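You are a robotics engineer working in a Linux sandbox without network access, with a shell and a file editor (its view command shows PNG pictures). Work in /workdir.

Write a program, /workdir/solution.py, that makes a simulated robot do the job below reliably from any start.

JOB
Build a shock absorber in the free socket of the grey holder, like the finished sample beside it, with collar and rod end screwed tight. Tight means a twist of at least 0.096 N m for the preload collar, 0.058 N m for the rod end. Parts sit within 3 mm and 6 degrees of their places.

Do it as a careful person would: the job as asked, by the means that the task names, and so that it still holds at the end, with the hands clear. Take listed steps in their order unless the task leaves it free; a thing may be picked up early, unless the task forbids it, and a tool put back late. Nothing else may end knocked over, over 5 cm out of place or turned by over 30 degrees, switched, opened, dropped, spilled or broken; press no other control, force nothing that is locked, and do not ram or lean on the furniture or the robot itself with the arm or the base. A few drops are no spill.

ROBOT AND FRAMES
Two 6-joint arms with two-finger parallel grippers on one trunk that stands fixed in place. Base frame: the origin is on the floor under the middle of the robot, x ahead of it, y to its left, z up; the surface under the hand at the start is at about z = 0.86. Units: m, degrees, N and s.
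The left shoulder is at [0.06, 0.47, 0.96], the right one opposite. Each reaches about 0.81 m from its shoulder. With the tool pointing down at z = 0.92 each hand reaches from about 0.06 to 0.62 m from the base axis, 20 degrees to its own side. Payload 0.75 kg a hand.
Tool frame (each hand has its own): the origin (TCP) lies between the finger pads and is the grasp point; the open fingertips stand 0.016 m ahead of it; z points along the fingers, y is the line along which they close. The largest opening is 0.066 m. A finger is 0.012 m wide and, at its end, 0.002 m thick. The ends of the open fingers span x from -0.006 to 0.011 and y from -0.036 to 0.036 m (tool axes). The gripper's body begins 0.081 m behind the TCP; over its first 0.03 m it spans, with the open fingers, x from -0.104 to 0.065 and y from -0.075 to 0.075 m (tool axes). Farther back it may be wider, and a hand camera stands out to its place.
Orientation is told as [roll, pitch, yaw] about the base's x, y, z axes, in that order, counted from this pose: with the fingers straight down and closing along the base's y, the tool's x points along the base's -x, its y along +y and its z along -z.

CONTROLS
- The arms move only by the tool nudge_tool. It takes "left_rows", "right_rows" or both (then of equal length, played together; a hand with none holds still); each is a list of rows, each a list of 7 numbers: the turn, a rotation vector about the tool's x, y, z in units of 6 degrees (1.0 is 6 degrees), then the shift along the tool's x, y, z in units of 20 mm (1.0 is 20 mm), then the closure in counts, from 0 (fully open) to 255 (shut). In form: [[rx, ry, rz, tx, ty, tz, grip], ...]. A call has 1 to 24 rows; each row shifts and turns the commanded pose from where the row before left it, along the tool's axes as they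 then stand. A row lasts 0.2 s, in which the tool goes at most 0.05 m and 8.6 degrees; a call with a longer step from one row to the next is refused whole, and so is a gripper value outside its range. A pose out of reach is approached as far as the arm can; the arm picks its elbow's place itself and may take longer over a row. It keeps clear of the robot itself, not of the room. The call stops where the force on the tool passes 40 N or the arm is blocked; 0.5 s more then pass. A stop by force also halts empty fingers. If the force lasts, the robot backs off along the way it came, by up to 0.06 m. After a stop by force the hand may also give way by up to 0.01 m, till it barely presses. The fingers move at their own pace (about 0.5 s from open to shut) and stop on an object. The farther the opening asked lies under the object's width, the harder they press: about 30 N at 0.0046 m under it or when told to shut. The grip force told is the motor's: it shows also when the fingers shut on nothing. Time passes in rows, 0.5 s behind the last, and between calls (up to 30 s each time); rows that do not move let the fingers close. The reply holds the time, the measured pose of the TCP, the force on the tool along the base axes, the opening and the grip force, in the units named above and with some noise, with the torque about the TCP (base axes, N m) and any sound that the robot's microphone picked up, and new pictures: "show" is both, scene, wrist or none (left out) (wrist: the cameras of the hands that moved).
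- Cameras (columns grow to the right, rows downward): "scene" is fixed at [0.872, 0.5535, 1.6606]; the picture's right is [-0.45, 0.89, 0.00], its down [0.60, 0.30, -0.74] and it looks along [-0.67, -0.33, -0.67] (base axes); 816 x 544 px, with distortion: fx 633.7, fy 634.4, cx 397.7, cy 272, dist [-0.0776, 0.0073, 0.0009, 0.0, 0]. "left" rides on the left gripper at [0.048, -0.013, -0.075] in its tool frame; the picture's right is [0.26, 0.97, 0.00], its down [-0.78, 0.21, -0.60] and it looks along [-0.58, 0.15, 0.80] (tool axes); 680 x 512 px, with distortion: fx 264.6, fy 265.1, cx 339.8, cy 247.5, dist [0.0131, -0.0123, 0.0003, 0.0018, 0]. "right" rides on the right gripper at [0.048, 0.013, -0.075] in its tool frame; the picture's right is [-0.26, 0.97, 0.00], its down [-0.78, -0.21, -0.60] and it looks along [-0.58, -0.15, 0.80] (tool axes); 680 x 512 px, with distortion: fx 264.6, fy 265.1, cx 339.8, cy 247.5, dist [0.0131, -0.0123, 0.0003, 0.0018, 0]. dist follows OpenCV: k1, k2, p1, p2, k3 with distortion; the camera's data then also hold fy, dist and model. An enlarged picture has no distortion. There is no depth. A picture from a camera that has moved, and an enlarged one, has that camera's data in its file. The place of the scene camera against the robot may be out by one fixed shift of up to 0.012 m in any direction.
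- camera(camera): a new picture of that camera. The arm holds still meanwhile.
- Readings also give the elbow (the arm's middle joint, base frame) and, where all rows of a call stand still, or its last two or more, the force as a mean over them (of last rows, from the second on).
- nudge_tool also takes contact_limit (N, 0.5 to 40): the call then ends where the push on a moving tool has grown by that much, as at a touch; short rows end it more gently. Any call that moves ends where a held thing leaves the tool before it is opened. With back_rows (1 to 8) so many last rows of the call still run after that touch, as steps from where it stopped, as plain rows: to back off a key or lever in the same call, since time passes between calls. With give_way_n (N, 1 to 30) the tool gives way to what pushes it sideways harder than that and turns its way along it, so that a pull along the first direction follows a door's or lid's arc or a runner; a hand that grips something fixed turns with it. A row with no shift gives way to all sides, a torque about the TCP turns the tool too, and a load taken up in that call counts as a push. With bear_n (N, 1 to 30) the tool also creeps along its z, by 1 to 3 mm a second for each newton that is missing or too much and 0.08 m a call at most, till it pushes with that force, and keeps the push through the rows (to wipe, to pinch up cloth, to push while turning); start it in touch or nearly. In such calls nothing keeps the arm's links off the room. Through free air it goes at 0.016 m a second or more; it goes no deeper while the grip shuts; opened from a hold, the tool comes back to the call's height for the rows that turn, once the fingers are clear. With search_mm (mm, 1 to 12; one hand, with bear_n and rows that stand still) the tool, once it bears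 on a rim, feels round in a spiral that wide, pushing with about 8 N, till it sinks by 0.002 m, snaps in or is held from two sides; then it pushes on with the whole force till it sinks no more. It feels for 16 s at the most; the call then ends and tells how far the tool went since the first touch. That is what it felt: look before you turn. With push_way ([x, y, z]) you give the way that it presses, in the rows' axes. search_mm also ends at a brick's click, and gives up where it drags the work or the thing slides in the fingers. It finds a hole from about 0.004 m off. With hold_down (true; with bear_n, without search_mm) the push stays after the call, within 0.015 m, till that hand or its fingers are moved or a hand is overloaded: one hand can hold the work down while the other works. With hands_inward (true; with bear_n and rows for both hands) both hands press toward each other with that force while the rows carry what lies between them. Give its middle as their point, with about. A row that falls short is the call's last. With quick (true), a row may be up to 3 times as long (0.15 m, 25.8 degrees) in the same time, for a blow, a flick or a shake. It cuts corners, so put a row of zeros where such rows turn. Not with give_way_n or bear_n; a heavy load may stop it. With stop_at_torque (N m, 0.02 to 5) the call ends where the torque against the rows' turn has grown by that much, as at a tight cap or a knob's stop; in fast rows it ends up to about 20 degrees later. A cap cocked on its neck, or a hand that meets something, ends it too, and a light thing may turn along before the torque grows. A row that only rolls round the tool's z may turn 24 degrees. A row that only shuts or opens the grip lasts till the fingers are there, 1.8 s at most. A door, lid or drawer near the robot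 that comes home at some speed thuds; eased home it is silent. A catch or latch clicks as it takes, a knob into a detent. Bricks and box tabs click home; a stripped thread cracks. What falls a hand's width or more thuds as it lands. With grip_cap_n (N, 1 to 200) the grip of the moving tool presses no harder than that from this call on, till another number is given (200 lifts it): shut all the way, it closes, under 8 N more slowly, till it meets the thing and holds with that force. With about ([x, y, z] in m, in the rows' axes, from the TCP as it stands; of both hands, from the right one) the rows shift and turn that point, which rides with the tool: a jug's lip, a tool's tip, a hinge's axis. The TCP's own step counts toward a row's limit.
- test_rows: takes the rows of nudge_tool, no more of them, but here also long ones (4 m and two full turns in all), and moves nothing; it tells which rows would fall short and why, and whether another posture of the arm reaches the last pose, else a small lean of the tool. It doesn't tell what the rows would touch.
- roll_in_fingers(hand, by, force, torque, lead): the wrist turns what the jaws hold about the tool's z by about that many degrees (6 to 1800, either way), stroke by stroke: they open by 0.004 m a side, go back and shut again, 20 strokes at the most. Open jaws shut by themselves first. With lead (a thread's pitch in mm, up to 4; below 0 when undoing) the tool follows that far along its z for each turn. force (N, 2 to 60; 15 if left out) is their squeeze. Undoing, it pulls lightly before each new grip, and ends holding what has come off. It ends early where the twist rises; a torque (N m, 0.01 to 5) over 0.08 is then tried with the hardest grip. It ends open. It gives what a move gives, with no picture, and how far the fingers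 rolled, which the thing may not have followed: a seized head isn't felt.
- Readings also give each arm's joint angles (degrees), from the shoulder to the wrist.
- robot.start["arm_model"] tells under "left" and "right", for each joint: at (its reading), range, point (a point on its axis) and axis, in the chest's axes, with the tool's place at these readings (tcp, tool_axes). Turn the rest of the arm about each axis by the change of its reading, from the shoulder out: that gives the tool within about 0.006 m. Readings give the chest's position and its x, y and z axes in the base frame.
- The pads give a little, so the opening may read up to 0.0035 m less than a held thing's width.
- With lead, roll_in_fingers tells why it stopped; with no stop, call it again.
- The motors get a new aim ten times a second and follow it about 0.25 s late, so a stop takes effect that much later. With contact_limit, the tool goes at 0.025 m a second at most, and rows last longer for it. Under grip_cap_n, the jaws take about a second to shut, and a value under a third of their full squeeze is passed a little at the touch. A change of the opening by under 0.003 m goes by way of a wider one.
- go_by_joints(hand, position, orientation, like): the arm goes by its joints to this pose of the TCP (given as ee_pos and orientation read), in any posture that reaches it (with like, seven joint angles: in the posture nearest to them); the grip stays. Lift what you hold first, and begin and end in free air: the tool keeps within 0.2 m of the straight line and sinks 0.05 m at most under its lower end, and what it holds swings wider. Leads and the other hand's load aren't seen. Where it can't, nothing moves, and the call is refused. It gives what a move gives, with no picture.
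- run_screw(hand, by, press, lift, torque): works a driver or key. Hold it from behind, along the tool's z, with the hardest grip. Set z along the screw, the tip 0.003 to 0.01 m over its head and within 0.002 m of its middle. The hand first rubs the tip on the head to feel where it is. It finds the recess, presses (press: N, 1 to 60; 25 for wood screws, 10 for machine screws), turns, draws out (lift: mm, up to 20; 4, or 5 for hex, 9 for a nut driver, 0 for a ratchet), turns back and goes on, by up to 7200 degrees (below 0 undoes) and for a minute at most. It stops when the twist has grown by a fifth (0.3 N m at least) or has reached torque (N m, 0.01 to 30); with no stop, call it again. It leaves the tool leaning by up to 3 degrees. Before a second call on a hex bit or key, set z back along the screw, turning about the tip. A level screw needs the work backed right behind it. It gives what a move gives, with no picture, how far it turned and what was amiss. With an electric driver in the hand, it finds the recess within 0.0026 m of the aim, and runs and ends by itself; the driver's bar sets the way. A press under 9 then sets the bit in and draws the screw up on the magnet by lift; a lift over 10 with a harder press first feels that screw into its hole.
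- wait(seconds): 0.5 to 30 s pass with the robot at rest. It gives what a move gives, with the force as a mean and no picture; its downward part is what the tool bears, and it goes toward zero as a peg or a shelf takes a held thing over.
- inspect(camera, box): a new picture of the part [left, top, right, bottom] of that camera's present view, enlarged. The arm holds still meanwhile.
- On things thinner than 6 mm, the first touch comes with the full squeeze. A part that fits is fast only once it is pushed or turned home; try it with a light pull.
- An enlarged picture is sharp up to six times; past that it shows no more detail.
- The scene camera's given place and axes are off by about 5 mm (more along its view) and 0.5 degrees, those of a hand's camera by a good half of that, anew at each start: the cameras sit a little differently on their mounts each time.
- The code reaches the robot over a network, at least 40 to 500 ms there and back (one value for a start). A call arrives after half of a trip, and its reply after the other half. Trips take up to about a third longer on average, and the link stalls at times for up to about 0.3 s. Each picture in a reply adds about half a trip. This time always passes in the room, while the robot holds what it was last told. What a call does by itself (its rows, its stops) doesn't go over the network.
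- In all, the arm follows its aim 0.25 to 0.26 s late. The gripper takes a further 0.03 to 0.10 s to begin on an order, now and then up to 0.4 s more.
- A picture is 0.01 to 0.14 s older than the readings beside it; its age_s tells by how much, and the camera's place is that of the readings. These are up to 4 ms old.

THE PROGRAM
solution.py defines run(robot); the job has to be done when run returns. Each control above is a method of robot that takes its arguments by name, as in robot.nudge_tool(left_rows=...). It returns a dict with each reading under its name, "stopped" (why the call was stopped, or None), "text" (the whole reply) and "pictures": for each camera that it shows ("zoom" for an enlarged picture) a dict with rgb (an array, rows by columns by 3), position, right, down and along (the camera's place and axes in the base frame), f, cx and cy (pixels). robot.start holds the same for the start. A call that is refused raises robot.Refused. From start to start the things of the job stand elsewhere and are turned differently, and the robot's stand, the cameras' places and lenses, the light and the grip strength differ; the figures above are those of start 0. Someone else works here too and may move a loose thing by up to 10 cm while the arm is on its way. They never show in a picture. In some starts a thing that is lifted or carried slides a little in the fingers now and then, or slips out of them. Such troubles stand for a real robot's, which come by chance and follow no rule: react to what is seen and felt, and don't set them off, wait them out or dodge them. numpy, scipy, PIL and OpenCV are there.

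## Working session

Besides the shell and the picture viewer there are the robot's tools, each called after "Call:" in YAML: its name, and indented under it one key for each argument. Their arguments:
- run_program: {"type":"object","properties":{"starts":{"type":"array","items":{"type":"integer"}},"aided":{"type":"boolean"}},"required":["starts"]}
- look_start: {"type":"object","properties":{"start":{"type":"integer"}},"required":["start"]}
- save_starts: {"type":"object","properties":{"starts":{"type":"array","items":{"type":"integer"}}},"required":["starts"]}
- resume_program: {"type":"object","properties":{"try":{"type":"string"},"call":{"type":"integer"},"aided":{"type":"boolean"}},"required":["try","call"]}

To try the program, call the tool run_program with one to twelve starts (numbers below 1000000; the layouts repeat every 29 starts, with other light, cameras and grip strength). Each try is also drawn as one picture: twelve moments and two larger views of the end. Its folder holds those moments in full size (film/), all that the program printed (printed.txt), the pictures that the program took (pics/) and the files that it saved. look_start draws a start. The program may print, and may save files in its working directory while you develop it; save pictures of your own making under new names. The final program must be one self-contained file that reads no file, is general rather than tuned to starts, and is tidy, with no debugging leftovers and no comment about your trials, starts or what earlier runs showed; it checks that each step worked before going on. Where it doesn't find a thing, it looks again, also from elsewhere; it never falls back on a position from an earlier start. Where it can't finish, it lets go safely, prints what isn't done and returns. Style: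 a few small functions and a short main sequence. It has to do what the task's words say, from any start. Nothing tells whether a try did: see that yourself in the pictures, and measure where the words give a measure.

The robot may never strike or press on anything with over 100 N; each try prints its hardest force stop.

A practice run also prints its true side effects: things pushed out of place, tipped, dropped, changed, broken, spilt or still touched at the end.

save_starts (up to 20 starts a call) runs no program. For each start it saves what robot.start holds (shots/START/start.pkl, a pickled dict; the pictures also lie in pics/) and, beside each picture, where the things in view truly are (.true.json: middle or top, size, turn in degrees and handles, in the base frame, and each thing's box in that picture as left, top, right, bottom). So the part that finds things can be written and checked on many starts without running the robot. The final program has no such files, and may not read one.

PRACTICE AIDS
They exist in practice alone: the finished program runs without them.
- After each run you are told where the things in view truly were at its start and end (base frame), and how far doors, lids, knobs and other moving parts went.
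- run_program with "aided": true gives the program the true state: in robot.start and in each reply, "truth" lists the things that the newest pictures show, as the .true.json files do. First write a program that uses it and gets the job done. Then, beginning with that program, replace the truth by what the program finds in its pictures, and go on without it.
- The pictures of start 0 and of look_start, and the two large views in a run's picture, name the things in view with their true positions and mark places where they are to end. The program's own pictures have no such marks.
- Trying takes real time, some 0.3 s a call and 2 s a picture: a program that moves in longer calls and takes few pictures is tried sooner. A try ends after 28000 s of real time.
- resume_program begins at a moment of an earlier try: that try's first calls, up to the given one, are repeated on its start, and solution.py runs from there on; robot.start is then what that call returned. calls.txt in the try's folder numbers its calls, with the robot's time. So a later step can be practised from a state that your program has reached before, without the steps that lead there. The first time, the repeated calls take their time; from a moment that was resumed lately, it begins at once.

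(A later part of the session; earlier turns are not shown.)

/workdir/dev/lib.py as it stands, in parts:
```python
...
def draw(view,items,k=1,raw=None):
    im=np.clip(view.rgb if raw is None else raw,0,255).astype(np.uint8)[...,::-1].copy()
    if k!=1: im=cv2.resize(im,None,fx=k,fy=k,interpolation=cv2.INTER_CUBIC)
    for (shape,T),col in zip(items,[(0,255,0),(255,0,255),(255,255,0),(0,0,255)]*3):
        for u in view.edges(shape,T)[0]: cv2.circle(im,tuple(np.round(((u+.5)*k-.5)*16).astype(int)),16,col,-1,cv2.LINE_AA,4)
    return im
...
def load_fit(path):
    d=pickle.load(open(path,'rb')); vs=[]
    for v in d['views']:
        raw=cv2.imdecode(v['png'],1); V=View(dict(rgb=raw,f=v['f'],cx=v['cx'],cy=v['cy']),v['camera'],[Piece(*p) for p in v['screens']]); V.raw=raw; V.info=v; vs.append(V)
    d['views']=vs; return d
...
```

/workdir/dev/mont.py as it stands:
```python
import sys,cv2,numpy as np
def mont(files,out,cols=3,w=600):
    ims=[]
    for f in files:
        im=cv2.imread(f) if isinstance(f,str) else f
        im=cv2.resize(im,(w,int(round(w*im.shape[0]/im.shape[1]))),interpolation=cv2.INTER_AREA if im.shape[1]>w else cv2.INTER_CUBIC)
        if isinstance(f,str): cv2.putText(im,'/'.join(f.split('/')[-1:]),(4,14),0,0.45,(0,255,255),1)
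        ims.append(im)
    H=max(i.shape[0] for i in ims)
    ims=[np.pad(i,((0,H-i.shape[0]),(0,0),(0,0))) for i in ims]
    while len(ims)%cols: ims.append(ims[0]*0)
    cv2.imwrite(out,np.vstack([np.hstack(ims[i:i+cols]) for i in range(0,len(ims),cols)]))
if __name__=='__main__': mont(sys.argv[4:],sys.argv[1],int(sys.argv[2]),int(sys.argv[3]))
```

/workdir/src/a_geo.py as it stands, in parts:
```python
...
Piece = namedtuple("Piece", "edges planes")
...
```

```bash
cd /workdir; cat src/d_arm.py src/e_plan.py dev/hooks.py
```

```text
# ---------------------------------------------------------------- arms

JOINTS = [0, 1, 3, 4, 5, 6]
SAG = np.array([0, 2.05, 1.5, 5, 3, 0])  # how far a joint gives under the hand, per metre of lever
STICK = np.array([0.12, 0.65, 0.1, 0, 0, 0])  # how far friction lets a joint trail its command
FINGERS_DOWN = pose(turn=(0, 180, 0))
CORNER = np.array([9.5, 0, 15.8])  # the lower corner of a leaning hand's fingertips, tool frame
OPEN, BENCH = 66, 860


def hand_pose(point, heading, lean):
    """The tool with its fingertips' lower corner at the point, leaning forward along the heading."""
    return pose(point, (0, 0, heading)) @ pose(turn=(0, -lean, 0)) @ FINGERS_DOWN @ pose(-CORNER)


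def heading_of(T):
    return np.degrees(np.arctan2(-T[0, 1], T[1, 1]))


def between(A, B, shift=25, turn=6):
    """Evenly spaced poses from A, which is left out, to B."""
    x = twist(inv(A) @ B)
    count = max(1, int(np.ceil(max(norm(x[:3]) / shift, norm(x[3:]) / turn))))
    return [A @ screw(x * (i + 1) / count) for i in range(count)]


def zoom_box(picture, camera, points, margin):
    """The part of a camera's picture that holds these points with a margin (mm) round them."""
    seen = apply(inv(camera), points)
    depth = np.maximum(seen[:, 2:], 20)
    uv = [picture["cx"], picture["cy"]] + picture["f"] * seen[:, :2] / depth
    size, pad = np.array(picture["rgb"].shape[1::-1]), margin * picture["f"] / depth
    low, high = np.clip((uv - pad).min(0), 0, size), np.clip((uv + pad).max(0), 0, size)
    extent = size * np.clip(((high - low) / size).max(), 1 / 6, 1)
    corner = np.clip((low + high - extent) / 2, 0, size - extent)
    return [int(v) for v in (*corner, *(corner + extent))]


class Arm:
    """One arm: turns poses in the work frame into rows, and readings into poses in the work frame."""

    def __init__(self, robot, hand):
        start, model = robot.start, robot.start["arm_model"][hand]
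        self.robot, self.hand, self.side = robot, hand, 1 if hand == "left" else -1
        chest = 1000 * np.array(start["chest position"])
        self.axes, self.pivots = unit(np.array(model["axis"])[JOINTS]), 1000 * np.array(model["point"])[JOINTS] + chest
        self.zero, self.range = np.array(model["at"])[JOINTS], np.array(model["range"])[JOINTS].T
        self.tool_zero = pose(1000 * np.array(model["tcp"]) + chest,
                              Rotation.from_matrix(np.transpose(model["tool_axes"])).as_rotvec(degrees=True))
        self.stand, self.offsets, self.mount, self.sightings = up(-BENCH), np.zeros(6), np.eye(4), []
        self.bias, self.way, self.grip, self.lens = np.zeros(6), np.zeros(6), OPEN, start["pictures"][hand]
        self.read(start)
        self.told_camera = inv(self.reading) @ camera_pose(self.lens)
        self.command = self.forward(self.q + self.sag(self.q))[0]

    def forward(self, q):
        """The tool's pose in the base frame, and its twist per degree of each joint."""
        T, axes, pivots = np.eye(4), [], []
        for axis, pivot, angle in zip(self.axes, self.pivots, q - self.zero):
            axes.append(T[:3, :3] @ axis)
            pivots.append(apply(T, pivot))
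            step = pose(turn=axis * angle)
            step[:3, 3] = pivot - apply(step, pivot)
            T = T @ step
        T = T @ self.tool_zero
        return T, np.c_[np.radians(np.cross(axes, T[:3, 3] - np.array(pivots))), axes].T

    def backward(self, T, q):
        for _ in range(25):
            now, jacobian = self.forward(q)
            error = np.r_[T[:3, 3] - now[:3, 3], twist(T @ inv(now))[3:]]
            step = np.linalg.solve(jacobian.T @ jacobian + 1e-4 * np.eye(6), jacobian.T @ error)
            q = q + step * min(1, 20 / (abs(step).max() + 1e-9))
            if abs(step).max() < 1e-3:
                break
        return q

    def sag(self, q):
        T, jacobian = self.forward(q)
        weight = T[:3, :3] @ [-20, 0, -110]
        return SAG * (np.degrees(jacobian[2]) + np.cross(jacobian[3:].T, weight)[:, 2]) / 1000

    def tool(self, q=None):
        return self.stand @ self.forward((self.q if q is None else q) + self.offsets)[0]

    def joints(self, T, near):
        return self.backward(inv(self.stand) @ T, near + self.offsets) - self.offsets

    def read(self, reply):
        turn = Rotation.from_euler("xyz", reply[self.hand + "_orientation"], degrees=True).as_rotvec(degrees=True)
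        self.reading = pose(1000 * np.array(reply[self.hand + "_ee_pos"]), turn) @ FINGERS_DOWN
        self.q = self.backward(self.reading, np.array(reply[self.hand + "_joint angles"])[JOINTS])
        self.opening, self.reply = 1000 * reply[self.hand + "_opening"], reply

    def lead(self, q):
        """How far the command has to lie beyond these joint angles for the arm to get there."""
        return self.sag(q) + self.bias + STICK * self.way

    def send(self, commands, grip=None, **options):
        """Plays commanded base-frame poses as rows."""
        self.grip = self.grip if grip is None else grip
        while commands:
            chain = [self.command]
            for T in commands:
                chain += between(chain[-1], T, 48, 8.4)
            chain, commands = chain[:25], chain[25:]
            steps = [twist(inv(A) @ B) for A, B in zip(chain, chain[1:])]
            rows = [[*(x[3:] / 6), *(x[:3] / 20), max(255 * (1 - self.grip / 65.9), 0)] for x in steps]
            self.read(self.robot.nudge_tool(**{self.hand + "_rows": np.array(rows).tolist()}, **options))
            cut_short = self.reply["stopped"] or "out of reach" in self.reply["text"]
            self.command = self.forward(self.q + self.lead(self.q))[0] if cut_short else chain[-1]
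            if self.reply["stopped"]:
                raise Trouble(self.reply["stopped"])

    def follow(self, path, grip=None, free=True):
        """Moves the tool through work-frame poses; a free move also teaches how far the joints fall short."""
        q, commands = self.q, []
        for T in path:
            q, last = self.joints(T, q), q
            self.way = np.where(abs(q - last) > 0.08, np.sign(q - last), self.way)
            commands.append(self.forward(q + self.lead(q))[0])
        self.send(commands, grip)
        if free:
            self.bias = np.clip(self.bias + 0.4 * np.clip(q - self.q, -1.5, 1.5), -2.5, 2.5)

    def hold_on(self):
        """Makes the next move go on from the present command without a jump."""
        self.bias = np.clip(self.bias + self.backward(self.command, self.q) - self.q - self.lead(self.q), -2.5, 2.5)

    def move(self, T, stride, grip=None):
        self.follow(between(self.tool(), T, stride), grip)

    def edge(self, shift):
        """Shifts the tool by a few mm from its command; the level part goes by the joints that stick least."""
        q = self.backward(self.command, self.q)
        jacobian, ease = self.forward(q)[1], np.array([0, 0, 0.15, 1, 1, 0])
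        level = self.stand[:3, :3] @ jacobian[:3] * ease * [[1], [1], [0.3]]
        step = ease * np.linalg.lstsq(np.r_[level, 0.2 * np.eye(6)], np.r_[shift[:2], np.zeros(7)], rcond=None)[0]
        step += np.linalg.solve(jacobian, np.r_[self.stand[2, :3] * shift[2], 0, 0, 0])
        if step[1] * self.way[1] < 0:
            step[1], self.way[1] = step[1] - 1.6 * STICK[1] * self.way[1], -self.way[1]
        goal = self.forward(q + np.clip(step, -5, 5))[0]
        self.send([goal @ up(0, 1), goal])  # the roll makes the arm heed a small step

    def settle(self, point, goal, within, height=np.inf, tries=8):
        """Brings a point of the tool frame near a goal, sideways and in height; each step lands a little off."""
        for _ in range(tries):
            error = goal - apply(self.tool(), point)
            if norm(error[:2]) < within and abs(error[2]) < height:
                break
            self.edge(np.clip(0.7 * error * [1, 1, abs(error[2]) > height], -5, 5))

    def sink(self, point, goal, stride):
        """Lowers a point of the tool frame to a goal, keeping it over the goal; tells whether it got there."""
        lag = 0
        while lag < 16 and (lag < 3 or self.reply[self.hand + "_ft_force"][2] < 6):
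            error = goal - apply(self.tool(), point)
            if error[2] > -0.8:
                return True
            step = max(error[2], -stride)
            self.edge(np.r_[np.clip(0.6 * error[:2], -1, 1), step])
            lag = max(lag - step - (goal - apply(self.tool(), point) - error)[2], 0)
        return False

    def set_grip(self, opening, force=200, rows=3):
        self.send([self.command] * rows, opening, grip_cap_n=force)

    def torque(self, waits=0):
        """The clockwise torque (N m) that the fingers put on an upright thing, as a mean over some waits."""
        replies = [self.robot.wait(seconds=0.5) for _ in range(waits)] or [self.reply]
        moment = np.mean([reply[self.hand + "_moment"] for reply in replies], 0)
        return moment @ self.reading[:3, 2] / self.reading[2, 2]  # the last joint has the least friction

    def swing(self, T):
        """A free move by the joints to a base-frame pose, which also makes the command known again."""
        angles = Rotation.from_matrix((T @ FINGERS_DOWN)[:3, :3]).as_euler("xyz", degrees=True)
        self.read(self.robot.go_by_joints(hand=self.hand, position=(T[:3, 3] / 1000).tolist(), orientation=angles.tolist(),
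                                          like=list(self.robot.start[self.hand + "_joint angles"])))
        self.command, self.bias = T, np.zeros(6)

    def look(self, points, margin, screens=()):
        """A view from the hand's camera, enlarged round these work-frame points."""
        tool = self.tool()
        box = zoom_box(self.lens, tool @ self.mount @ self.told_camera, np.reshape(points, (-1, 3)), margin)
        picture = self.robot.inspect(camera=self.hand, box=box)["pictures"]["zoom"]
        camera = tool @ self.mount @ inv(self.reading) @ camera_pose(picture)
        return View(picture, camera, [*moved(fingers(self.opening), tool), *screens])

    def find_mount(self):
        """Measures from the open fingers how the camera sits on the hand."""
        tool, shape = self.tool(), fingers(self.opening)
        view = self.look(apply(tool, [(0, y, z) for y in (-35, 35) for z in (16, -12)]), 12)
        view.screens = []
        start = scan(view, shape, [tool @ pose((x, 0, z)) for x in (-4, 0, 4) for z in (-5, 0, 5)], 10)[1]
        found = fit(view, shape, tool, start, [4, 4, 4, 0.2, 0.2, 0.2])
        return found._replace(pose=inv(found.pose) @ tool @ self.mount)

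    def measure(self, shape, guesses, span, radius, spread, screens=(), enough=0.55):
        """Looks for a shape near the guessed poses, and farther off if it fits badly there."""
        best = None
        for radius, spread in ((radius, spread), (radius + 10, np.multiply(spread, [4, 4, 3, 2, 2, 1]))):
            view = self.look(apply(guesses[0], [(0, 0, z) for z in span]), 17 + radius, screens)
            found = fit(view, shape, *scan(view, shape, guesses, radius), spread)
            best = found if best is None or found.score > best.score + 0.05 else best
            if best.score > enough:
                break
        return best

    def see(self, part, guesses, *more, **options):
        turned = [T @ up(0, yaw) for T in guesses for yaw in part.yaws]
        return self.measure(part.shape, turned, (part.foot, part.height), *more, **options)

    def sight(self, radius, screens=()):
        """Looks at the holder to learn where the hand truly is; tells whether it was there."""
        view = self.look([(x, y, z) for x in (-30, 30) for y, z in ((-100, 0), (30, 0), (-72, 140))], 5 + radius / 2, screens)
        ray, doubt = unit(view.camera[:3, 3] - [0, 0, 40]), radius / 20
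        guesses = [up(40) @ pose(ray * nearer * doubt, ray * roll * doubt) @ up(-40)
                   for roll in (0, -2, 2, -4, 4) for nearer in (0, -12, 12)]
        found = fit(view, HOLDER, np.eye(4), scan(view, HOLDER, guesses, radius, 3)[1], [30] * 3 + [5] * 3, 12)
        if found.score > 0.5:
            self.learn(inv(found.pose) @ self.tool(), found.doubt)
        return found.score > 0.5

    def learn(self, tool, doubt):
        """Takes in where the tool was seen to be, and refits the joints' offsets and the arm's stand."""
        weight = np.linalg.cholesky(inv(doubt + np.diag([0.5, 0.5, 0.5, 0.2, 0.2, 0.2]) ** 2)).T
        self.sightings.append((self.q, inv(tool), weight))
        usual = np.array([0.5, 0.4, 0.4, 2, 1.5, 2.5, 200, 200, 4, 0.4, 0.4, 3])
        upright = pose([*inv(self.stand)[:2, 3], BENCH])

        def errors(x):
            stand = inv(upright @ screw(x[6:]))
            seen = [w @ twist(stand @ self.forward(q + x[:6])[0] @ back) for q, back, w in self.sightings]
            return np.r_[np.ravel(seen), x / usual]

        x = least_squares(errors, np.r_[self.offsets, np.zeros(6)], method="lm").x
        x = least_squares(errors, x, loss="soft_l1", x_scale=usual, max_nfev=10).x
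        self.offsets, self.stand = x[:6], inv(upright @ screw(x[6:]))
        local = np.diag([1.2, 1.2, 1.2, 0.35, 0.35, 0.35]) ** 2
        self.stand = screw(local @ inv(local + doubt) @ twist(tool @ inv(self.tool()))) @ self.stand


# ---------------------------------------------------------------- keeping clear

def hand_points(opening):
    """Points all over the hand in the tool frame: fingers, rail, both camera housings and wrist."""
    points = [(x, side * (opening / 2 + y), 15.8 - back)
              for back in range(0, 91, 10) for side in (1, -1) for y in (0, min(2 + 0.4 * back, 30))
              for x in (-2 - 0.33 * back, 3, 35 if 55 < back < 85 else 10 + 0.2 * back)]
    points += [(x, y, z) for x in (-35, 0, 35) for y in range(-75, 76, 15) for z in (-81, -96, -111)]
    points += [(x, y, z) for x in (-104, -80, -55, 50, 65) for y in range(-30, 31, 15) for z in (-70, -90, -111)]
    return np.r_[points, *(ring(45, z, 12) for z in (-130, -160, -190))]


def gap(points, posts):
    """The least distance of these points from upright posts, each given as x, y, radius and height."""
    x, y, radius, height = np.transpose(posts)[:, :, None]
    aside, above = np.hypot(points[:, 0] - x, points[:, 1] - y) - radius, points[:, 2] - height
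    return np.where((aside > 0) & (above > 0), np.hypot(aside, above), np.maximum(aside, above)).min()


def room(arm, T, points, posts):
    """The margin (mm) of a tool pose to the posts and the bench, to the arm's reach and to a straight wrist."""
    tool, placed = inv(arm.stand) @ T, apply(T, points)
    wrist = apply(tool, [0, 0, -200]) - arm.pivots[1]
    slope = np.arcsin(wrist[2] / norm(wrist)) - np.arccos(min(norm(wrist) / 606, 1))
    out = unit(wrist * [1, 1, 0])
    bend = tool[:3, 2] @ (np.sin(slope) * out - np.cos(slope) * UP) + 0.35 * abs(tool[:3, 2] @ np.cross(UP, out))
    return min(gap(placed, posts), placed[points[:, 2] < -50, 2].min(),
               602 - norm(wrist), norm(wrist[:2]) - 130, 90 * (bend - 0.24))


def outward(arm, point):
    """The heading from the arm's shoulder to a point."""
    x, y, _ = point - apply(arm.stand, arm.pivots[1])
    return np.degrees(np.arctan2(y, x))


def ahead(heading):
    return apply(up(0, heading), [1, 0, 0])


def glide(A, B, stride=30):
    """Tool poses from A to B on which the wrist goes straight and the hand turns by way of facing ahead."""
    wrists, turn = apply(A, [0, 0, -200]), heading_of(B) - heading_of(A)
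    shift, tilt = apply(B, [0, 0, -200]) - wrists, twist(inv(A) @ up(0, -turn) @ B)[3:]
    count = int(max(norm(shift) / stride, norm((B - A)[:3, 3]) / stride, (abs(turn) + norm(tilt)) / 7)) + 1
    level = pose(-wrists) @ A @ up(-200)
    return [pose(wrists + t * shift, (0, 0, t * turn)) @ level @ pose(turn=t * tilt) @ up(200)
            for t in np.arange(1, count + 1) / count]


def route(arm, start, goal, posts, points):
    """The shortest way that keeps clear of the posts: out and up, across, down and in."""
    ends = [(T, room(arm, T, points, posts)) for T in (start, goal)]

    def lack(A, B):
        return max(0, *(min(25, *(margin + 0.2 * norm((T - end)[:3, 3]) for end, margin in ends)) - room(arm, T, points, posts)
                        for T in glide(A, B, 15)))

    def exits(T):
        back = unit(T[:3, 2] * [1, 1, 0])
        shifts = {(max(height - T[2, 3], 0), distance) for height in (0, 80, 120, 160, 200, 250) for distance in (0, 50, 110)}
        turns = [pose(rise * UP - distance * back) @ T for rise, distance in shifts]
        return [(A, lack(T, A), norm((A - T)[:3, 3])) for A in turns]

    choices = [(A, B, max(a, b), near + far + norm((A - B)[:3, 3])) for A, a, near in exits(start) for B, b, far in exits(goal)]
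    best = np.inf, None, None, None
    for A, B, worst, length in sorted(choices, key=lambda c: 30 * c[2] + c[3]):
        if 30 * worst + length >= best[0]:
            break
        worst = max(worst, lack(A, B))
        best = min(best, (30 * worst + length, worst, A, B), key=lambda entry: entry[0])
    _, worst, A, B = best
    if worst > 14:
        raise Trouble(f"the {arm.hand} hand has no clear way")
    return glide(start, A) + glide(A, B) + glide(B, goal)
import pickle,os,time,sys,types,builtins,functools,traceback
_m=types.ModuleType('devtypes'); sys.modules['devtypes']=_m; _m.Piece=Piece; Piece.__module__='devtypes'
_log=open('log.txt','w',buffering=1)
def log(*a): builtins.print(*a,file=_log)
np.set_printoptions(suppress=True,linewidth=220,precision=1)
_fit=fit; _N=[0]
def draw(view,shape,T):
    im=np.clip(view.rgb,0,255).astype(np.uint8)[...,::-1].copy()
    for u in view.edges(shape,T)[0]: cv2.circle(im,tuple(np.round(u*16).astype(int)),14,(0,255,0),-1,cv2.LINE_AA,4)
    return im
def label(shape):
    for k,v in globals().items():
        if v is shape and k.isupper(): return k
    return 'BUILD' if len(shape)>=len(BODY) and shape[0].planes.shape==BODY[0].planes.shape and np.allclose(shape[0].planes,BODY[0].planes) else 'FINGERS'
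def fit(view,shape,expected,start,spread,reach=8):
    f=_fit(view,shape,expected,start,spread,reach); _N[0]+=1
    who=next((fr.name for fr in traceback.extract_stack()[::-1] if fr.name not in('fit','measure','see','g')),'')
    log(f'  fit{_N[0]:03d} {who} {label(shape)} {f.score:.2f} off',twist(inv(expected)@f.pose),'at',f.pose[:3,3])
    cv2.imwrite(f'fit{_N[0]:03d}.jpg',draw(view,shape,f.pose))
    pickle.dump(dict(shape=[tuple(p) for p in shape] if label(shape) in('BUILD','FINGERS') else None,label=label(shape),who=who,pose=f.pose,expected=expected,start=start,spread=spread,score=f.score,views=[pack(view)]),open(f'fit{_N[0]:03d}.pkl','wb'))
    return f
def pack(v): return dict(png=cv2.imencode('.png',v.picture['rgb'])[1],f=v.f,cx=v.centre[0],cy=v.centre[1],camera=v.camera,screens=[tuple(p) for p in v.screens],**getattr(v,'info',{}))
_init=View.__init__
def _keep(s,picture,*a): _init(s,picture,*a); s.picture=picture
View.__init__=_keep
_look=Arm.look
def _look2(s,*a):
    v=_look(s,*a); v.info=dict(tool=s.tool(),opening=s.opening,hand=s.hand,mount=s.mount,q=s.q); return v
Arm.look=_look2
def state(arm):
    o=arm.reply;h=arm.hand
    return f"{h[0]} n={arm.robot.n} t={o['t']:.0f} corner {apply(arm.tool(),CORNER)} F {o[h+'_ft_force']} open {arm.opening:.1f} q {arm.q.round().astype(int)}"
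def spy(owner,name,show):
    f=owner[name] if isinstance(owner,dict) else getattr(owner,name)
    def g(*a,**k):
        try: r=f(*a,**k)
        except Trouble as e:
            if not getattr(e,'told',0): e.told=1; log('!! TROUBLE in',name,':',e); builtins.print('trouble:',str(e)[:90])
            raise
        s=show(r,*a,**k)
        if s is not None: log(name,s)
        return r
    owner.__setitem__(name,g) if isinstance(owner,dict) else setattr(owner,name,g)
G=globals()
def _lp(r,view,part,area):
    if not hasattr(view,'saved'): view.saved=1; pickle.dump(dict(views=[pack(view)]),open(f'wide{_N[0]:03d}.pkl','wb'))
    return part.name+' '+str(r[:4,:2].round().astype(int).tolist())
spy(G,'likely_places',_lp)
spy(G,'plan_way',lambda w,b,p,*a:f"--- {p.name} {w.arm.hand} lean {w.lean} take {w.take} put {w.put} margin {w.margin:.0f} {a[1:]}")
spy(G,'plan_strokes',lambda r,*a:f"{r[0].hand} {r[1:]}")
spy(G,'route',lambda r,arm,s,g,posts,pts:f"{len(r)} rows least room {min(room(arm,T,pts,posts) for T in r):.0f} ends {room(arm,s,pts,posts):.0f} {room(arm,g,pts,posts):.0f}")
spy(Screwing,'stroke',lambda r,s,start,end:f"{start:.0f}>{s.heading:.0f} {'STUCK' if r>s.part.torque else ''} {r:.2f} tq {[round(float(x),2) for x in s.torques[-3:]]} idle {np.median(s.torques):.2f} off {apply(s.arm.tool(),CORNER)-apply(s.at(s.heading),CORNER)}")
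spy(Screwing,'look',lambda r,s:f"h {s.heading:.0f} z {s.where[2,3]:.1f} lag {(s.eye_heading()-s.heading+20)%90-20:.0f} axis {apply(s.bench.axis,(s.where[2,3]+s.hold)*UP)-(s.where[2,3]+s.hold)*UP} tilt {norm(twist(s.bench.axis)[3:5]):.1f}")
spy(Screwing,'tighten',lambda *a,**k:None)
spy(Carry,'lower',lambda r,*a:str(r))
spy(Arm,'torque',lambda r,arm,waits=0:f"mean {r:.2f} open {arm.opening:.1f} grip {arm.reply[arm.hand+'_grip_force']}" if waits else None)
spy(Arm,'sink',lambda r,arm,p,g,s:f"{r} err {apply(arm.tool(),p)-g} "+state(arm))
spy(Arm,'settle',lambda r,arm,p,g,w,*a,**k:f"err {apply(arm.tool(),p)-g}" if w!=2 else None)
spy(Arm,'send',lambda *a,**k:None)
spy(Arm,'learn',lambda r,arm,*a:f"{arm.hand} offsets {arm.offsets} origin {twist(inv(arm.stand))}")
spy(Bench,'travel',lambda r,b,arm,g,*a,**k:f"err {(arm.tool()-g)[:3,3]} "+state(arm))
spy(Bench,'seated',lambda r,b,arm,p,h:f"{p.name} {twist(r)}")
spy(Carry,'check',lambda r,c,*a:f"held {twist(c.held)} open {c.arm.opening:.1f}")
for n in('find','set_in','set_down','pick'): spy(Carry,n,lambda *a,**k:None)
for n in('find_holder','calibrate'): spy(Bench,n,lambda *a,**k:None)
for n in('bring','straighten'): spy(G,n,lambda *a,**k:None)
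class Counted:
    def __init__(s,r): s.r=r; s.n=0; s.start=r.start; s.Refused=r.Refused
    def __getattr__(s,k):
        f=getattr(s.r,k)
        def g(**kw):
            try: o=f(**kw)
            except s.Refused as e: log('!! REFUSED',k,e); builtins.print('refused',k); raise
            s.n+=1
            extra=[l for l in o.get('text','').splitlines() if not any(l.startswith(x+':') for x in o)]
            if k!='inspect' and (extra or o.get('stopped')) and k!='wait': log('   >>',s.n,k,o.get('stopped'),extra)
            return o
        return g
def save(bench,name):
    r=bench.robot
    d=dict(job={k:v for k,v in vars(bench).items() if k not in('robot','arms','carry')},arms=[{k:v for k,v in vars(a).items() if k!='robot'} for a in bench.arms],start=r.start,n=r.n,N=_N[0])
    pickle.dump(d,open(f'{name}.pkl','wb')); log('== saved',name,'at call',r.n,'real %.0f'%(time.time()-_T0),'cpu %.0f'%time.process_time())
def restore(robot,path):
    d=pickle.load(open(path,'rb')); robot.start=d['start']; robot.n=d['n']; _N[0]=d['N']; b=Bench.__new__(Bench); vars(b).update(d['job']); b.robot=robot; b.arms=[]; b.carry=None
    for v in d['arms']: a=Arm.__new__(Arm); vars(a).update(v); a.robot=robot; b.arms.append(a)
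    return b
_T0=time.time(); _mount=mount
def mount(bench,part):
    save(bench,'before_'+part.name.split()[-1]); _mount(bench,part)
_run=run
def run(robot): _run(Counted(robot)); log('== end real %.0f'%(time.time()-_T0),'cpu %.0f'%time.process_time())
```

```bash
cd /workdir; grep -n "" runs/029_start149/log.txt | sed -n 55,150p | cut -c1-230
```

```text
55:travel err [ 0.8 -0.7  1.6] l n=35 t=54 corner [-119.2   -0.8  171.6] F [2.7, -10.0, 1.2] open 66.0 q [ 69  18  76 -34  62  60]
56:  fit015 sight HOLDER 0.70 off [-1.2  5.  -1.7 -0.   0.   0.4] at [-1.2  5.  -1.7]
57:learn left offsets [ 0.   0.3 -1.6  2.   1.2 -2. ] origin [459.4  15.2 865.5   0.2   0.6   0.6]
58:== saved before_body at call 36 real 97 cpu 6
59:route 17 rows least room 62 ends 62 63
60:route 12 rows least room 58 ends 63 73
61:travel err [-0.4 -0.5 -2.8] r n=39 t=63 corner [-273.8 -191.   289.1] F [-0.5, -4.6, -4.8] open 66.0 q [ 80 -11  87 -26  94  66]
62:  fit016 sight HOLDER 0.65 off [ 0.4  1.2 -0.  -0.2 -0.3  0.3] at [ 0.4  1.2 -0. ]
63:learn right offsets [ 0.  -0.  -0.2  0.2  1.  -1.1] origin [473.7  21.4 858.9   0.   -0.2   0.1]
64:likely_places shock body [[-58, 79], [28, -301], [-104, 26], [-129, -59]]
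65:  fit017 survey BODY 0.72 off [ 9.6 10.6 -2.4  0.1 -0.1 -0.6] at [-48.9  89.3  -2.4]
66:likely_places preload collar [[-49, -146], [-63, 84], [108, -154]]
67:  fit018 survey COLLAR 0.57 off [ 8.1  0.4 -1.3 -0.   0.1  0.2] at [ -40.9 -145.9   -1.3]
68:likely_places bump stop [[-113, 111], [106, -149], [-44, -151]]
69:  fit019 survey STOP 0.80 off [ 0.6  0.6  0.1 -0.  -0.  -0.9] at [-112.9  112.     0.1]
70:likely_places shock spring [[-94, -34]]
71:  fit020 survey SPRING 0.64 off [ 10.2   5.1   0.2   0.1  -0.2 -10.4] at [-83.5 -28.5   0.2]
72:likely_places spring cup [[-54, -254], [-36, 99], [-1, -91], [84, 133]]
73:  fit021 survey CUP 0.55 off [ 3.   0.1  0.3 -0.  -0.1 -1.3] at [ -51.3 -253.6    0.3]
74:likely_places rod end [[-9, -269], [88, -277], [141, -287], [84, 216]]
75:  fit022 survey ROD_END 0.64 off [-0.6 -0.7  0.6 -0.1 -0.1  3.4] at [ -10.  -268.3    0.6]
76:plan_way --- shock body left lean 30 take -50 put -50 margin 29 ()
77:route 12 rows least room 59 ends 73 63
78:route 15 rows least room 23 ends 64 23
79:travel err [-0.6  1.1 -2.1] l n=50 t=74 corner [-58.3 100.9  87.9] F [-4.3, 5.1, -0.7] open 66.0 q [ 45  10 100   2  41  -4]
80:  fit023 find BODY 0.70 off [ 2.9 -0.5  1.7 -0.2  0.1 -9.5] at [-45.9  89.3   1.7]
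81:  fit024 find BODY 0.68 off [ 0.9 -0.1 -0.4 -0.1 -0.1 -0.4] at [-45.   89.2   1.3]
82:sink True err [ 0.2 -0.4  0. ] l n=57 t=80 corner [-42.3  86.   56.3] F [0.1, -1.4, 2.4] open 36.9 q [ 45  15 100   2  35  -5]
83:settle err [ 0.2 -0.4  0. ]
84:  fit025 check BODY 0.31 off [-2.4 -3.3 -0.  -1.9 -0.3 -8.1] at [-46.5  85.8  38.5]
85:  fit026 check BODY 0.31 off [-3.4 -2.1 -0.4 -2.1 -0.4 -8.7] at [-47.6  86.8  41.1]
86:  fit027 check BODY 0.36 off [-2.  -3.4  0.3 -0.8 -0.4  0.7] at [-46.7  86.   38.7]
87:check held [  40.5   -0.4   59.6  -63.3 -137.1   16.8] open 18.2
88:route 4 rows least room 19 ends 19 25
89:travel err [-1.5  0.6 -1.2] l n=63 t=88 corner [-37.4  43.3  95.2] F [-5.6, 5.3, -0.2] open 18.2 q [49 19 85 -2 45  1]
90:  fit028 check BODY 0.32 off [-2.9 -2.8  1.7 -2.6 -1.3 -8.3] at [-42.6  43.2  43.4]
91:  fit029 check BODY 0.34 off [-2.3 -2.  -0.7  0.7  0.9 -2.5] at [-42.2  44.1  39.1]
92:  fit030 check BODY 0.43 off [-1.9 -3.6 -0.6 -0.  -0.2  0.8] at [-42.2  42.9  41.2]
93:check held [  40.5   -0.4   59.6  -63.3 -137.1   16.8] open 18.2
94:  fit031 sight HOLDER 0.46 off [-1.5 -0.   1.8  0.9 -0.5  3.3] at [-1.5 -0.   1.8]
95:  fit032 check BODY 0.28 off [-1.5 -1.6 -1.5 -0.7 -0.6  1.8] at [ 1.3 -3.7 32.2]
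96:  fit033 check BODY 0.30 off [ 1.  -2.  -1.   0.3 -0.8 -5.5] at [ 2.  -3.9 30.7]
97:  fit034 check BODY 0.39 off [-4.7 -0.1  0.5 -1.1  0.1 -3. ] at [ 19.  -27.5  37. ]
98:check held [  40.5   -0.4   59.6  -63.3 -137.1   16.8] open 18.2
99:  fit035 find_axis HOLDER 0.80 off [ 1.1  1.7  2.2 -0.1  0.1 -0.8] at [1.1 1.7 2.2]
100:sink True err [-0.3  0.3  0.1] l n=76 t=98 corner [ 3.4 -1.7 70.3] F [-1.7, 1.3, 0.0] open 18.2 q [49 33 68 -3 49  2]
101:settle err [-0.3  0.3  2.6]
102:sink False err [ 1.7 -0.9  4.7] l n=80 t=102 corner [ 5.1 -2.6 68.5] F [2.3, -0.6, 7.4] open 18.2 q [49 33 68 -3 48  2]
103:  fit036 check BODY 0.32 off [-3.3 -3.   0.2 -1.5  0.6 -2.8] at [ 0.1 -2.7 15.1]
104:  fit037 check BODY 0.27 off [-2.  -2.   0.9  0.2  0.9 -1.2] at [ 1.3 -1.5 13.9]
105:  fit038 check BODY 0.51 off [-3.7 -4.   0.3 -0.6  0.2 -1. ] at [-8.5  6.1 18.1]
106:check held [  40.5   -0.4   59.6  -63.3 -137.1   16.8] open 18.2
107:lower False
108:  fit039 check BODY 0.30 off [-2.8 -1.8 -1.4  0.8  1.2  6.2] at [ 0.  -2.8 34. ]
109:  fit040 check BODY 0.27 off [-1.6  0.   0.6  1.6  0.7 -5.1] at [ 0.5 -0.6 34. ]
110:  fit041 check BODY 0.76 off [-3.7 -3.   0.   0.6 -0.2  1.2] at [-1.7 -3.  35.4]
111:check held [  40.6   -5.2   59.5  -64.5 -136.5   18. ] open 18.2
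112:  fit042 find_axis HOLDER 0.78 off [-0.3  0.1  0.4  0.   0.  -0. ] at [0.8 1.8 2.7]
113:sink True err [ 0.6 -0.3  0.1] l n=93 t=111 corner [ 7.1  1.  70.8] F [0.1, -1.5, 2.1] open 18.2 q [48 33 69 -2 48  0]
114:settle err [ 0.2  0.1 -0.6]
115:sink True err [ 0.7 -0.1  0.7] l n=101 t=119 corner [ 7.5  1.6 64.9] F [-0.6, 0.8, 0.6] open 18.2 q [48 33 70 -2 47  1]
116:sink True err [0.9 0.2 0.5] l n=103 t=121 corner [ 7.8  1.9 56.7] F [1.9, -2.4, 3.5] open 18.2 q [48 33 70 -2 46  0]
117:  fit043 check BODY 0.69 off [-0.2  0.2 -0.1 -0.1 -0.1 -0.1] at [1.6 2.3 3.1]
118:check held [  40.8   -5.2   59.5  -64.4 -136.7   17.9] open 18.2
119:lower True
120:  fit044 seated BODY 0.67 off [ 0.8 -0.8 -0.   0.3  0.1 -0.7] at [1.9 1.4 2.7]
121:seated shock body [ 1.  -0.5 -0.   0.3  0.2 19.3]
122:== saved before_collar at call 107 real 256 cpu 15
123:plan_way --- preload collar left lean 50 take -20 put -75 margin 6 ()
124:plan_way --- preload collar right lean 35 take 60 put 45 margin 16 (array([-140,   20,    0]),)
125:plan_way --- preload collar left lean 30 take -60 put -60 margin 16 ()
126:route 18 rows least room -1 ends -1 63
127:route 16 rows least room 24 ends 63 24
128:travel err [-2.7 -1.9 -2.9] r n=110 t=136 corner [ -52.3 -162.5   35.1] F [-3.9, -3.8, 2.0] open 66.0 q [ 37  14 109  29  27 -45]
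129:  fit045 find COLLAR 0.73 off [-1.2 -0.9  1.8  0.   0.1 -1.5] at [ -42.1 -146.9    1.8]
130:  fit046 find COLLAR 0.78 off [-0.3 -0.3  0.4  0.   0.  -0.1] at [ -42.4 -147.2    2.1]
131:sink True err [1.4 1.3 0.5] r n=116 t=141 corner [ -40.7 -145.4    5.7] F [0.6, -0.7, 1.3] open 48.1 q [ 38  19 108  35  22 -49]
132:settle err [ 0.2 -0.5 -1.5]
133:  fit047 check COLLAR 0.75 off [ 0.2 -0.   0.4  0.1  0.2  0.2] at [ -42.5 -146.8   41.8]
134:check held [  10.6   -0.2   16.1   74.7 -127.2  -23.9] open 29.1
135:route 12 rows least room 25 ends 24 32
136:travel err [ 0.8 -1.8  0.9] r n=121 t=151 corner [-138.9   18.8   31.8] F [-3.8, -6.5, 0.9] open 29.1 q [ 66  28  86 -22  33  37]
137:  fit048 check COLLAR 0.75 off [-0.3 -0.3 -2.1 -0.9  0.5  1.2] at [-139.6   18.    28.8]
138:check held [  12.1   -0.1   17.6   72.8 -126.9  -24.1] open 29.1
139:sink False err [1.2 1.  2.5] r n=131 t=160 corner [-138.1   21.8    3.5] F [1.9, 0.7, 6.1] open 29.1 q [ 66  31  88 -29  28  44]
140:route 20 rows least room 15 ends 15 63
141:route 17 rows least room 28 ends 64 28
142:travel err [-1.1  0.8 -1. ] l n=136 t=173 corner [-149.7   35.6   37. ] F [-2.1, 3.5, 0.2] open 66.0 q [ 59  13 106  -1  32   1]
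143:  fit049 find COLLAR 0.69 off [ 6.1  6.5  1.  -0.  -0.  -2.9] at [-133.9   26.5    1. ]
144:  fit050 find COLLAR 0.72 off [ 0.6 -0.3  0.1 -0.  -0.   0.4] at [-133.3   26.1    1.1]
145:sink True err [1.4 0.2 0.3] l n=142 t=178 corner [-131.7   25.9    4.4] F [1.7, -0.6, 2.7] open 48.1 q [ 58  19 106   0  25   0]
146:settle err [-0.5 -0.3 -0.1]
147:!! TROUBLE in check : the preload collar is not in the hand
148:route 17 rows least room 29 ends 29 63
149:route 12 rows least room 58 ends 63 73
150:travel err [ 0.2 -0.6 -3.2] r n=148 t=194 corner [-273.2 -191.5  288.8] F [-0.6, -4.8, -4.1] open 66.0 q [ 80 -11  87 -26  94  66]
```

```bash
cd /workdir; grep FINGERS runs/029_start149/log.txt | cut -c1-200; echo; grep -h FINGERS runs/02[89]_*/log.txt | awk '{print $4}' | sort | uniq -c | tr '\n' ';'; echo; cat dev/show.py; cat dev/lib.py; cd dev; python3 show.py 029_start149:1,2
```

```text
  fit001 find_mount FINGERS 0.48 off [-0.8 -3.6 -3.4 -0.   0.  -0. ] at [210.1 165.1 307. ]
  fit002 find_mount FINGERS 0.45 off [-1.2 -3.8 -3.1 -0.   0.   0. ] at [332.  318.7 288.9]
  fit003 find_mount FINGERS 0.49 off [-0.6 -3.7 -3.4 -0.   0.  -0. ] at [240.  145.  288.4]
  fit004 find_mount FINGERS 0.49 off [-3.5 -1.1  1.  -0.   0.  -0. ] at [292.5  78.5 254.8]
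  fit005 find_mount FINGERS 0.67 off [-0.3  1.1 -1.1  0.2 -0.  -0.2] at [ 210.5 -166.6  304.7]

      1 0.41;      1 0.43;      3 0.44;      1 0.45;      1 0.46;      1 0.47;      4 0.48;      4 0.49;      1 0.59;      1 0.61;      2 0.62;      1 0.63;      2 0.64;      3 0.66;      5 0.67;      4 0.68;      5 0.69;      6 0.70;      7 0.71;      4 0.72;      2 0.73;      1 0.75;      1 0.76;
from lib import *
ims=[]
for a in sys.argv[1:]:
    r,ns=a.split(':')
    for n in ns.split(','):
        d=load_fit(glob.glob(f'/workdir/runs/*start{r}/fit{int(n):03d}.pkl')[-1] if '_' not in r else f'/workdir/runs/{r}/fit{int(n):03d}.pkl'); sh=[Piece(*p) for p in d['shape']] if d['shape'] else globals()[d['label']]
        im=crop(d['views'][0],sh,d['pose'],pad=60); cv2.putText(im,f"{r}:{n} {d['who']} {d['score']:.2f}",(5,20),0,0.6,(0,0,255),2); ims.append(im)
mont(ims,'/workdir/view/a.png',min(4,len(ims)),420)
import glob,pickle,json,sys,time
for f in sorted(glob.glob('/workdir/src/[a-y]_*.py')): exec(compile(open(f).read(),f,'exec'))
np.set_printoptions(suppress=True,linewidth=220,precision=2)
from mont import mont
def draw(view,items,k=1,raw=None):
    im=np.clip(view.rgb if raw is None else raw,0,255).astype(np.uint8)[...,::-1].copy()
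    if k!=1: im=cv2.resize(im,None,fx=k,fy=k,interpolation=cv2.INTER_CUBIC)
    for (shape,T),col in zip(items,[(0,255,0),(255,0,255),(255,255,0),(0,0,255)]*3):
        for u in view.edges(shape,T)[0]: cv2.circle(im,tuple(np.round(((u+.5)*k-.5)*16).astype(int)),16,col,-1,cv2.LINE_AA,4)
    return im
def tool_pose(o,h):
    T=pose(1000*np.array(o[h+'_ee_pos'])); T[:3,:3]=Rotation.from_euler('xyz',o[h+'_orientation'],degrees=True).as_matrix()@np.diag([-1.,1,-1]); return T
def pic(png):
    j=json.load(open(png[:-4]+'.json')); j['rgb']=cv2.imread(png)[...,::-1].copy(); return j
def zooms(run): return sorted(glob.glob(f'/workdir/runs/{run}/pics/*_zoom.png'))
def load_fit(path):
    d=pickle.load(open(path,'rb')); vs=[]
    for v in d['views']:
        raw=cv2.imdecode(v['png'],1); V=View(dict(rgb=raw,f=v['f'],cx=v['cx'],cy=v['cy']),v['camera'],[Piece(*p) for p in v['screens']]); V.raw=raw; V.info=v; vs.append(V)
    d['views']=vs; return d
def crop(view,shape,T,pad=25,size=420,dots=True):
    uv=view.pixels(apply(T,np.concatenate([p.edges[:,0] for p in shape]))); c=(uv.min(0)+uv.max(0))/2; r=(uv.max(0)-uv.min(0)).max()/2+pad; k=size/(2*r)
    M=np.array([[k,0,size/2-k*c[0]],[0,k,size/2-k*c[1]]]); im=cv2.warpAffine(np.clip(255*(view.raw/255.)**.7,0,255).astype(np.uint8)[...,::-1].copy(),M,(size,size),flags=cv2.INTER_CUBIC)
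    if dots:
        for u in view.edges(shape,T)[0]: cv2.circle(im,tuple(np.round((M@np.r_[u,1])*16).astype(int)),20,(0,255,0),-1,cv2.LINE_AA,4)
    return im[::-1,::-1].copy()
```

```bash
cd /workdir; grep FINGERS runs/02[89]_*/log.txt | awk '$5<0.6' | cut -c1-150; cat > dev/mt.py <<'E'
from lib import *
ims=[]
for a in sys.argv[1:]:
    r,ns=a.split(':')
    for n in ns.split(','):
        d=load_fit(f'/workdir/runs/{r}/fit{int(n):03d}.pkl'); sh=[Piece(*p) for p in d['shape']]
        im=draw(d['views'][0],[(sh,d['pose'])],raw=d['views'][0].raw); cv2.putText(im,f"{r}:{n} {d['score']:.2f}",(5,20),0,0.6,(0,0,255),2); ims.append(im)
mont(ims,'/workdir/view/a.png',2,680)
E
cd dev; python3 mt.py 029_start149:1,3,4,5
```

```text
runs/028_start142/log.txt:  fit002 find_mount FINGERS 0.59 off [-1.1  3.3 -1.1  0.1  0.  -0. ] at [ 208.9 -163.2  304.4]
runs/028_start149/log.txt:  fit001 find_mount FINGERS 0.48 off [-0.8 -3.7 -3.5  0.   0.  -0. ] at [209.9 164.7 306.3]
runs/028_start149/log.txt:  fit002 find_mount FINGERS 0.46 off [-1.2 -3.5 -3.  -0.   0.   0. ] at [331.9 318.5 289.3]
runs/028_start149/log.txt:  fit003 find_mount FINGERS 0.47 off [-0.7 -3.7 -3.1 -0.   0.  -0. ] at [240.3 145.  288.3]
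runs/028_start149/log.txt:  fit004 find_mount FINGERS 0.44 off [-3.5 -1.   1.4 -0.1  0.   0.1] at [292.8  79.2 253.2]
runs/028_start169/log.txt:  fit001 find_mount FINGERS 0.48 off [-0.7  2.2 -7.5 -0.   0.1  0. ] at [210.9 169.9 310.6]
runs/028_start169/log.txt:  fit002 find_mount FINGERS 0.49 off [-0.2  2.4 -7.1 -0.   0.   0. ] at [336.8 322.7 294. ]
runs/028_start169/log.txt:  fit003 find_mount FINGERS 0.44 off [-0.4  2.2 -7.3 -0.   0.1  0. ] at [240.  150.7 291.3]
runs/028_start169/log.txt:  fit004 find_mount FINGERS 0.41 off [-0.8  2.5 -7.4 -0.   0.1 -0. ] at [289.8  82.9 262.4]
runs/029_start149/log.txt:  fit001 find_mount FINGERS 0.48 off [-0.8 -3.6 -3.4 -0.   0.  -0. ] at [210.1 165.1 307. ]
runs/029_start149/log.txt:  fit002 find_mount FINGERS 0.45 off [-1.2 -3.8 -3.1 -0.   0.   0. ] at [332.  318.7 288.9]
runs/029_start149/log.txt:  fit003 find_mount FINGERS 0.49 off [-0.6 -3.7 -3.4 -0.   0.  -0. ] at [240.  145.  288.4]
runs/029_start149/log.txt:  fit004 find_mount FINGERS 0.49 off [-3.5 -1.1  1.  -0.   0.  -0. ] at [292.5  78.5 254.8]
runs/029_start169/log.txt:  fit001 find_mount FINGERS 0.48 off [-0.5  2.3 -7.4 -0.   0.1 -0. ] at [210.2 169.9 309.9]
runs/029_start169/log.txt:  fit002 find_mount FINGERS 0.49 off [-0.   2.  -7.2 -0.   0.   0. ] at [336.8 322.6 295.6]
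runs/029_start169/log.txt:  fit003 find_mount FINGERS 0.44 off [-0.8  2.1 -7.6 -0.   0.1  0. ] at [240.9 151.1 291.3]
runs/029_start169/log.txt:  fit004 find_mount FINGERS 0.43 off [-0.6  2.2 -7.7 -0.   0.1 -0. ] at [290.2  83.  261.9]
```

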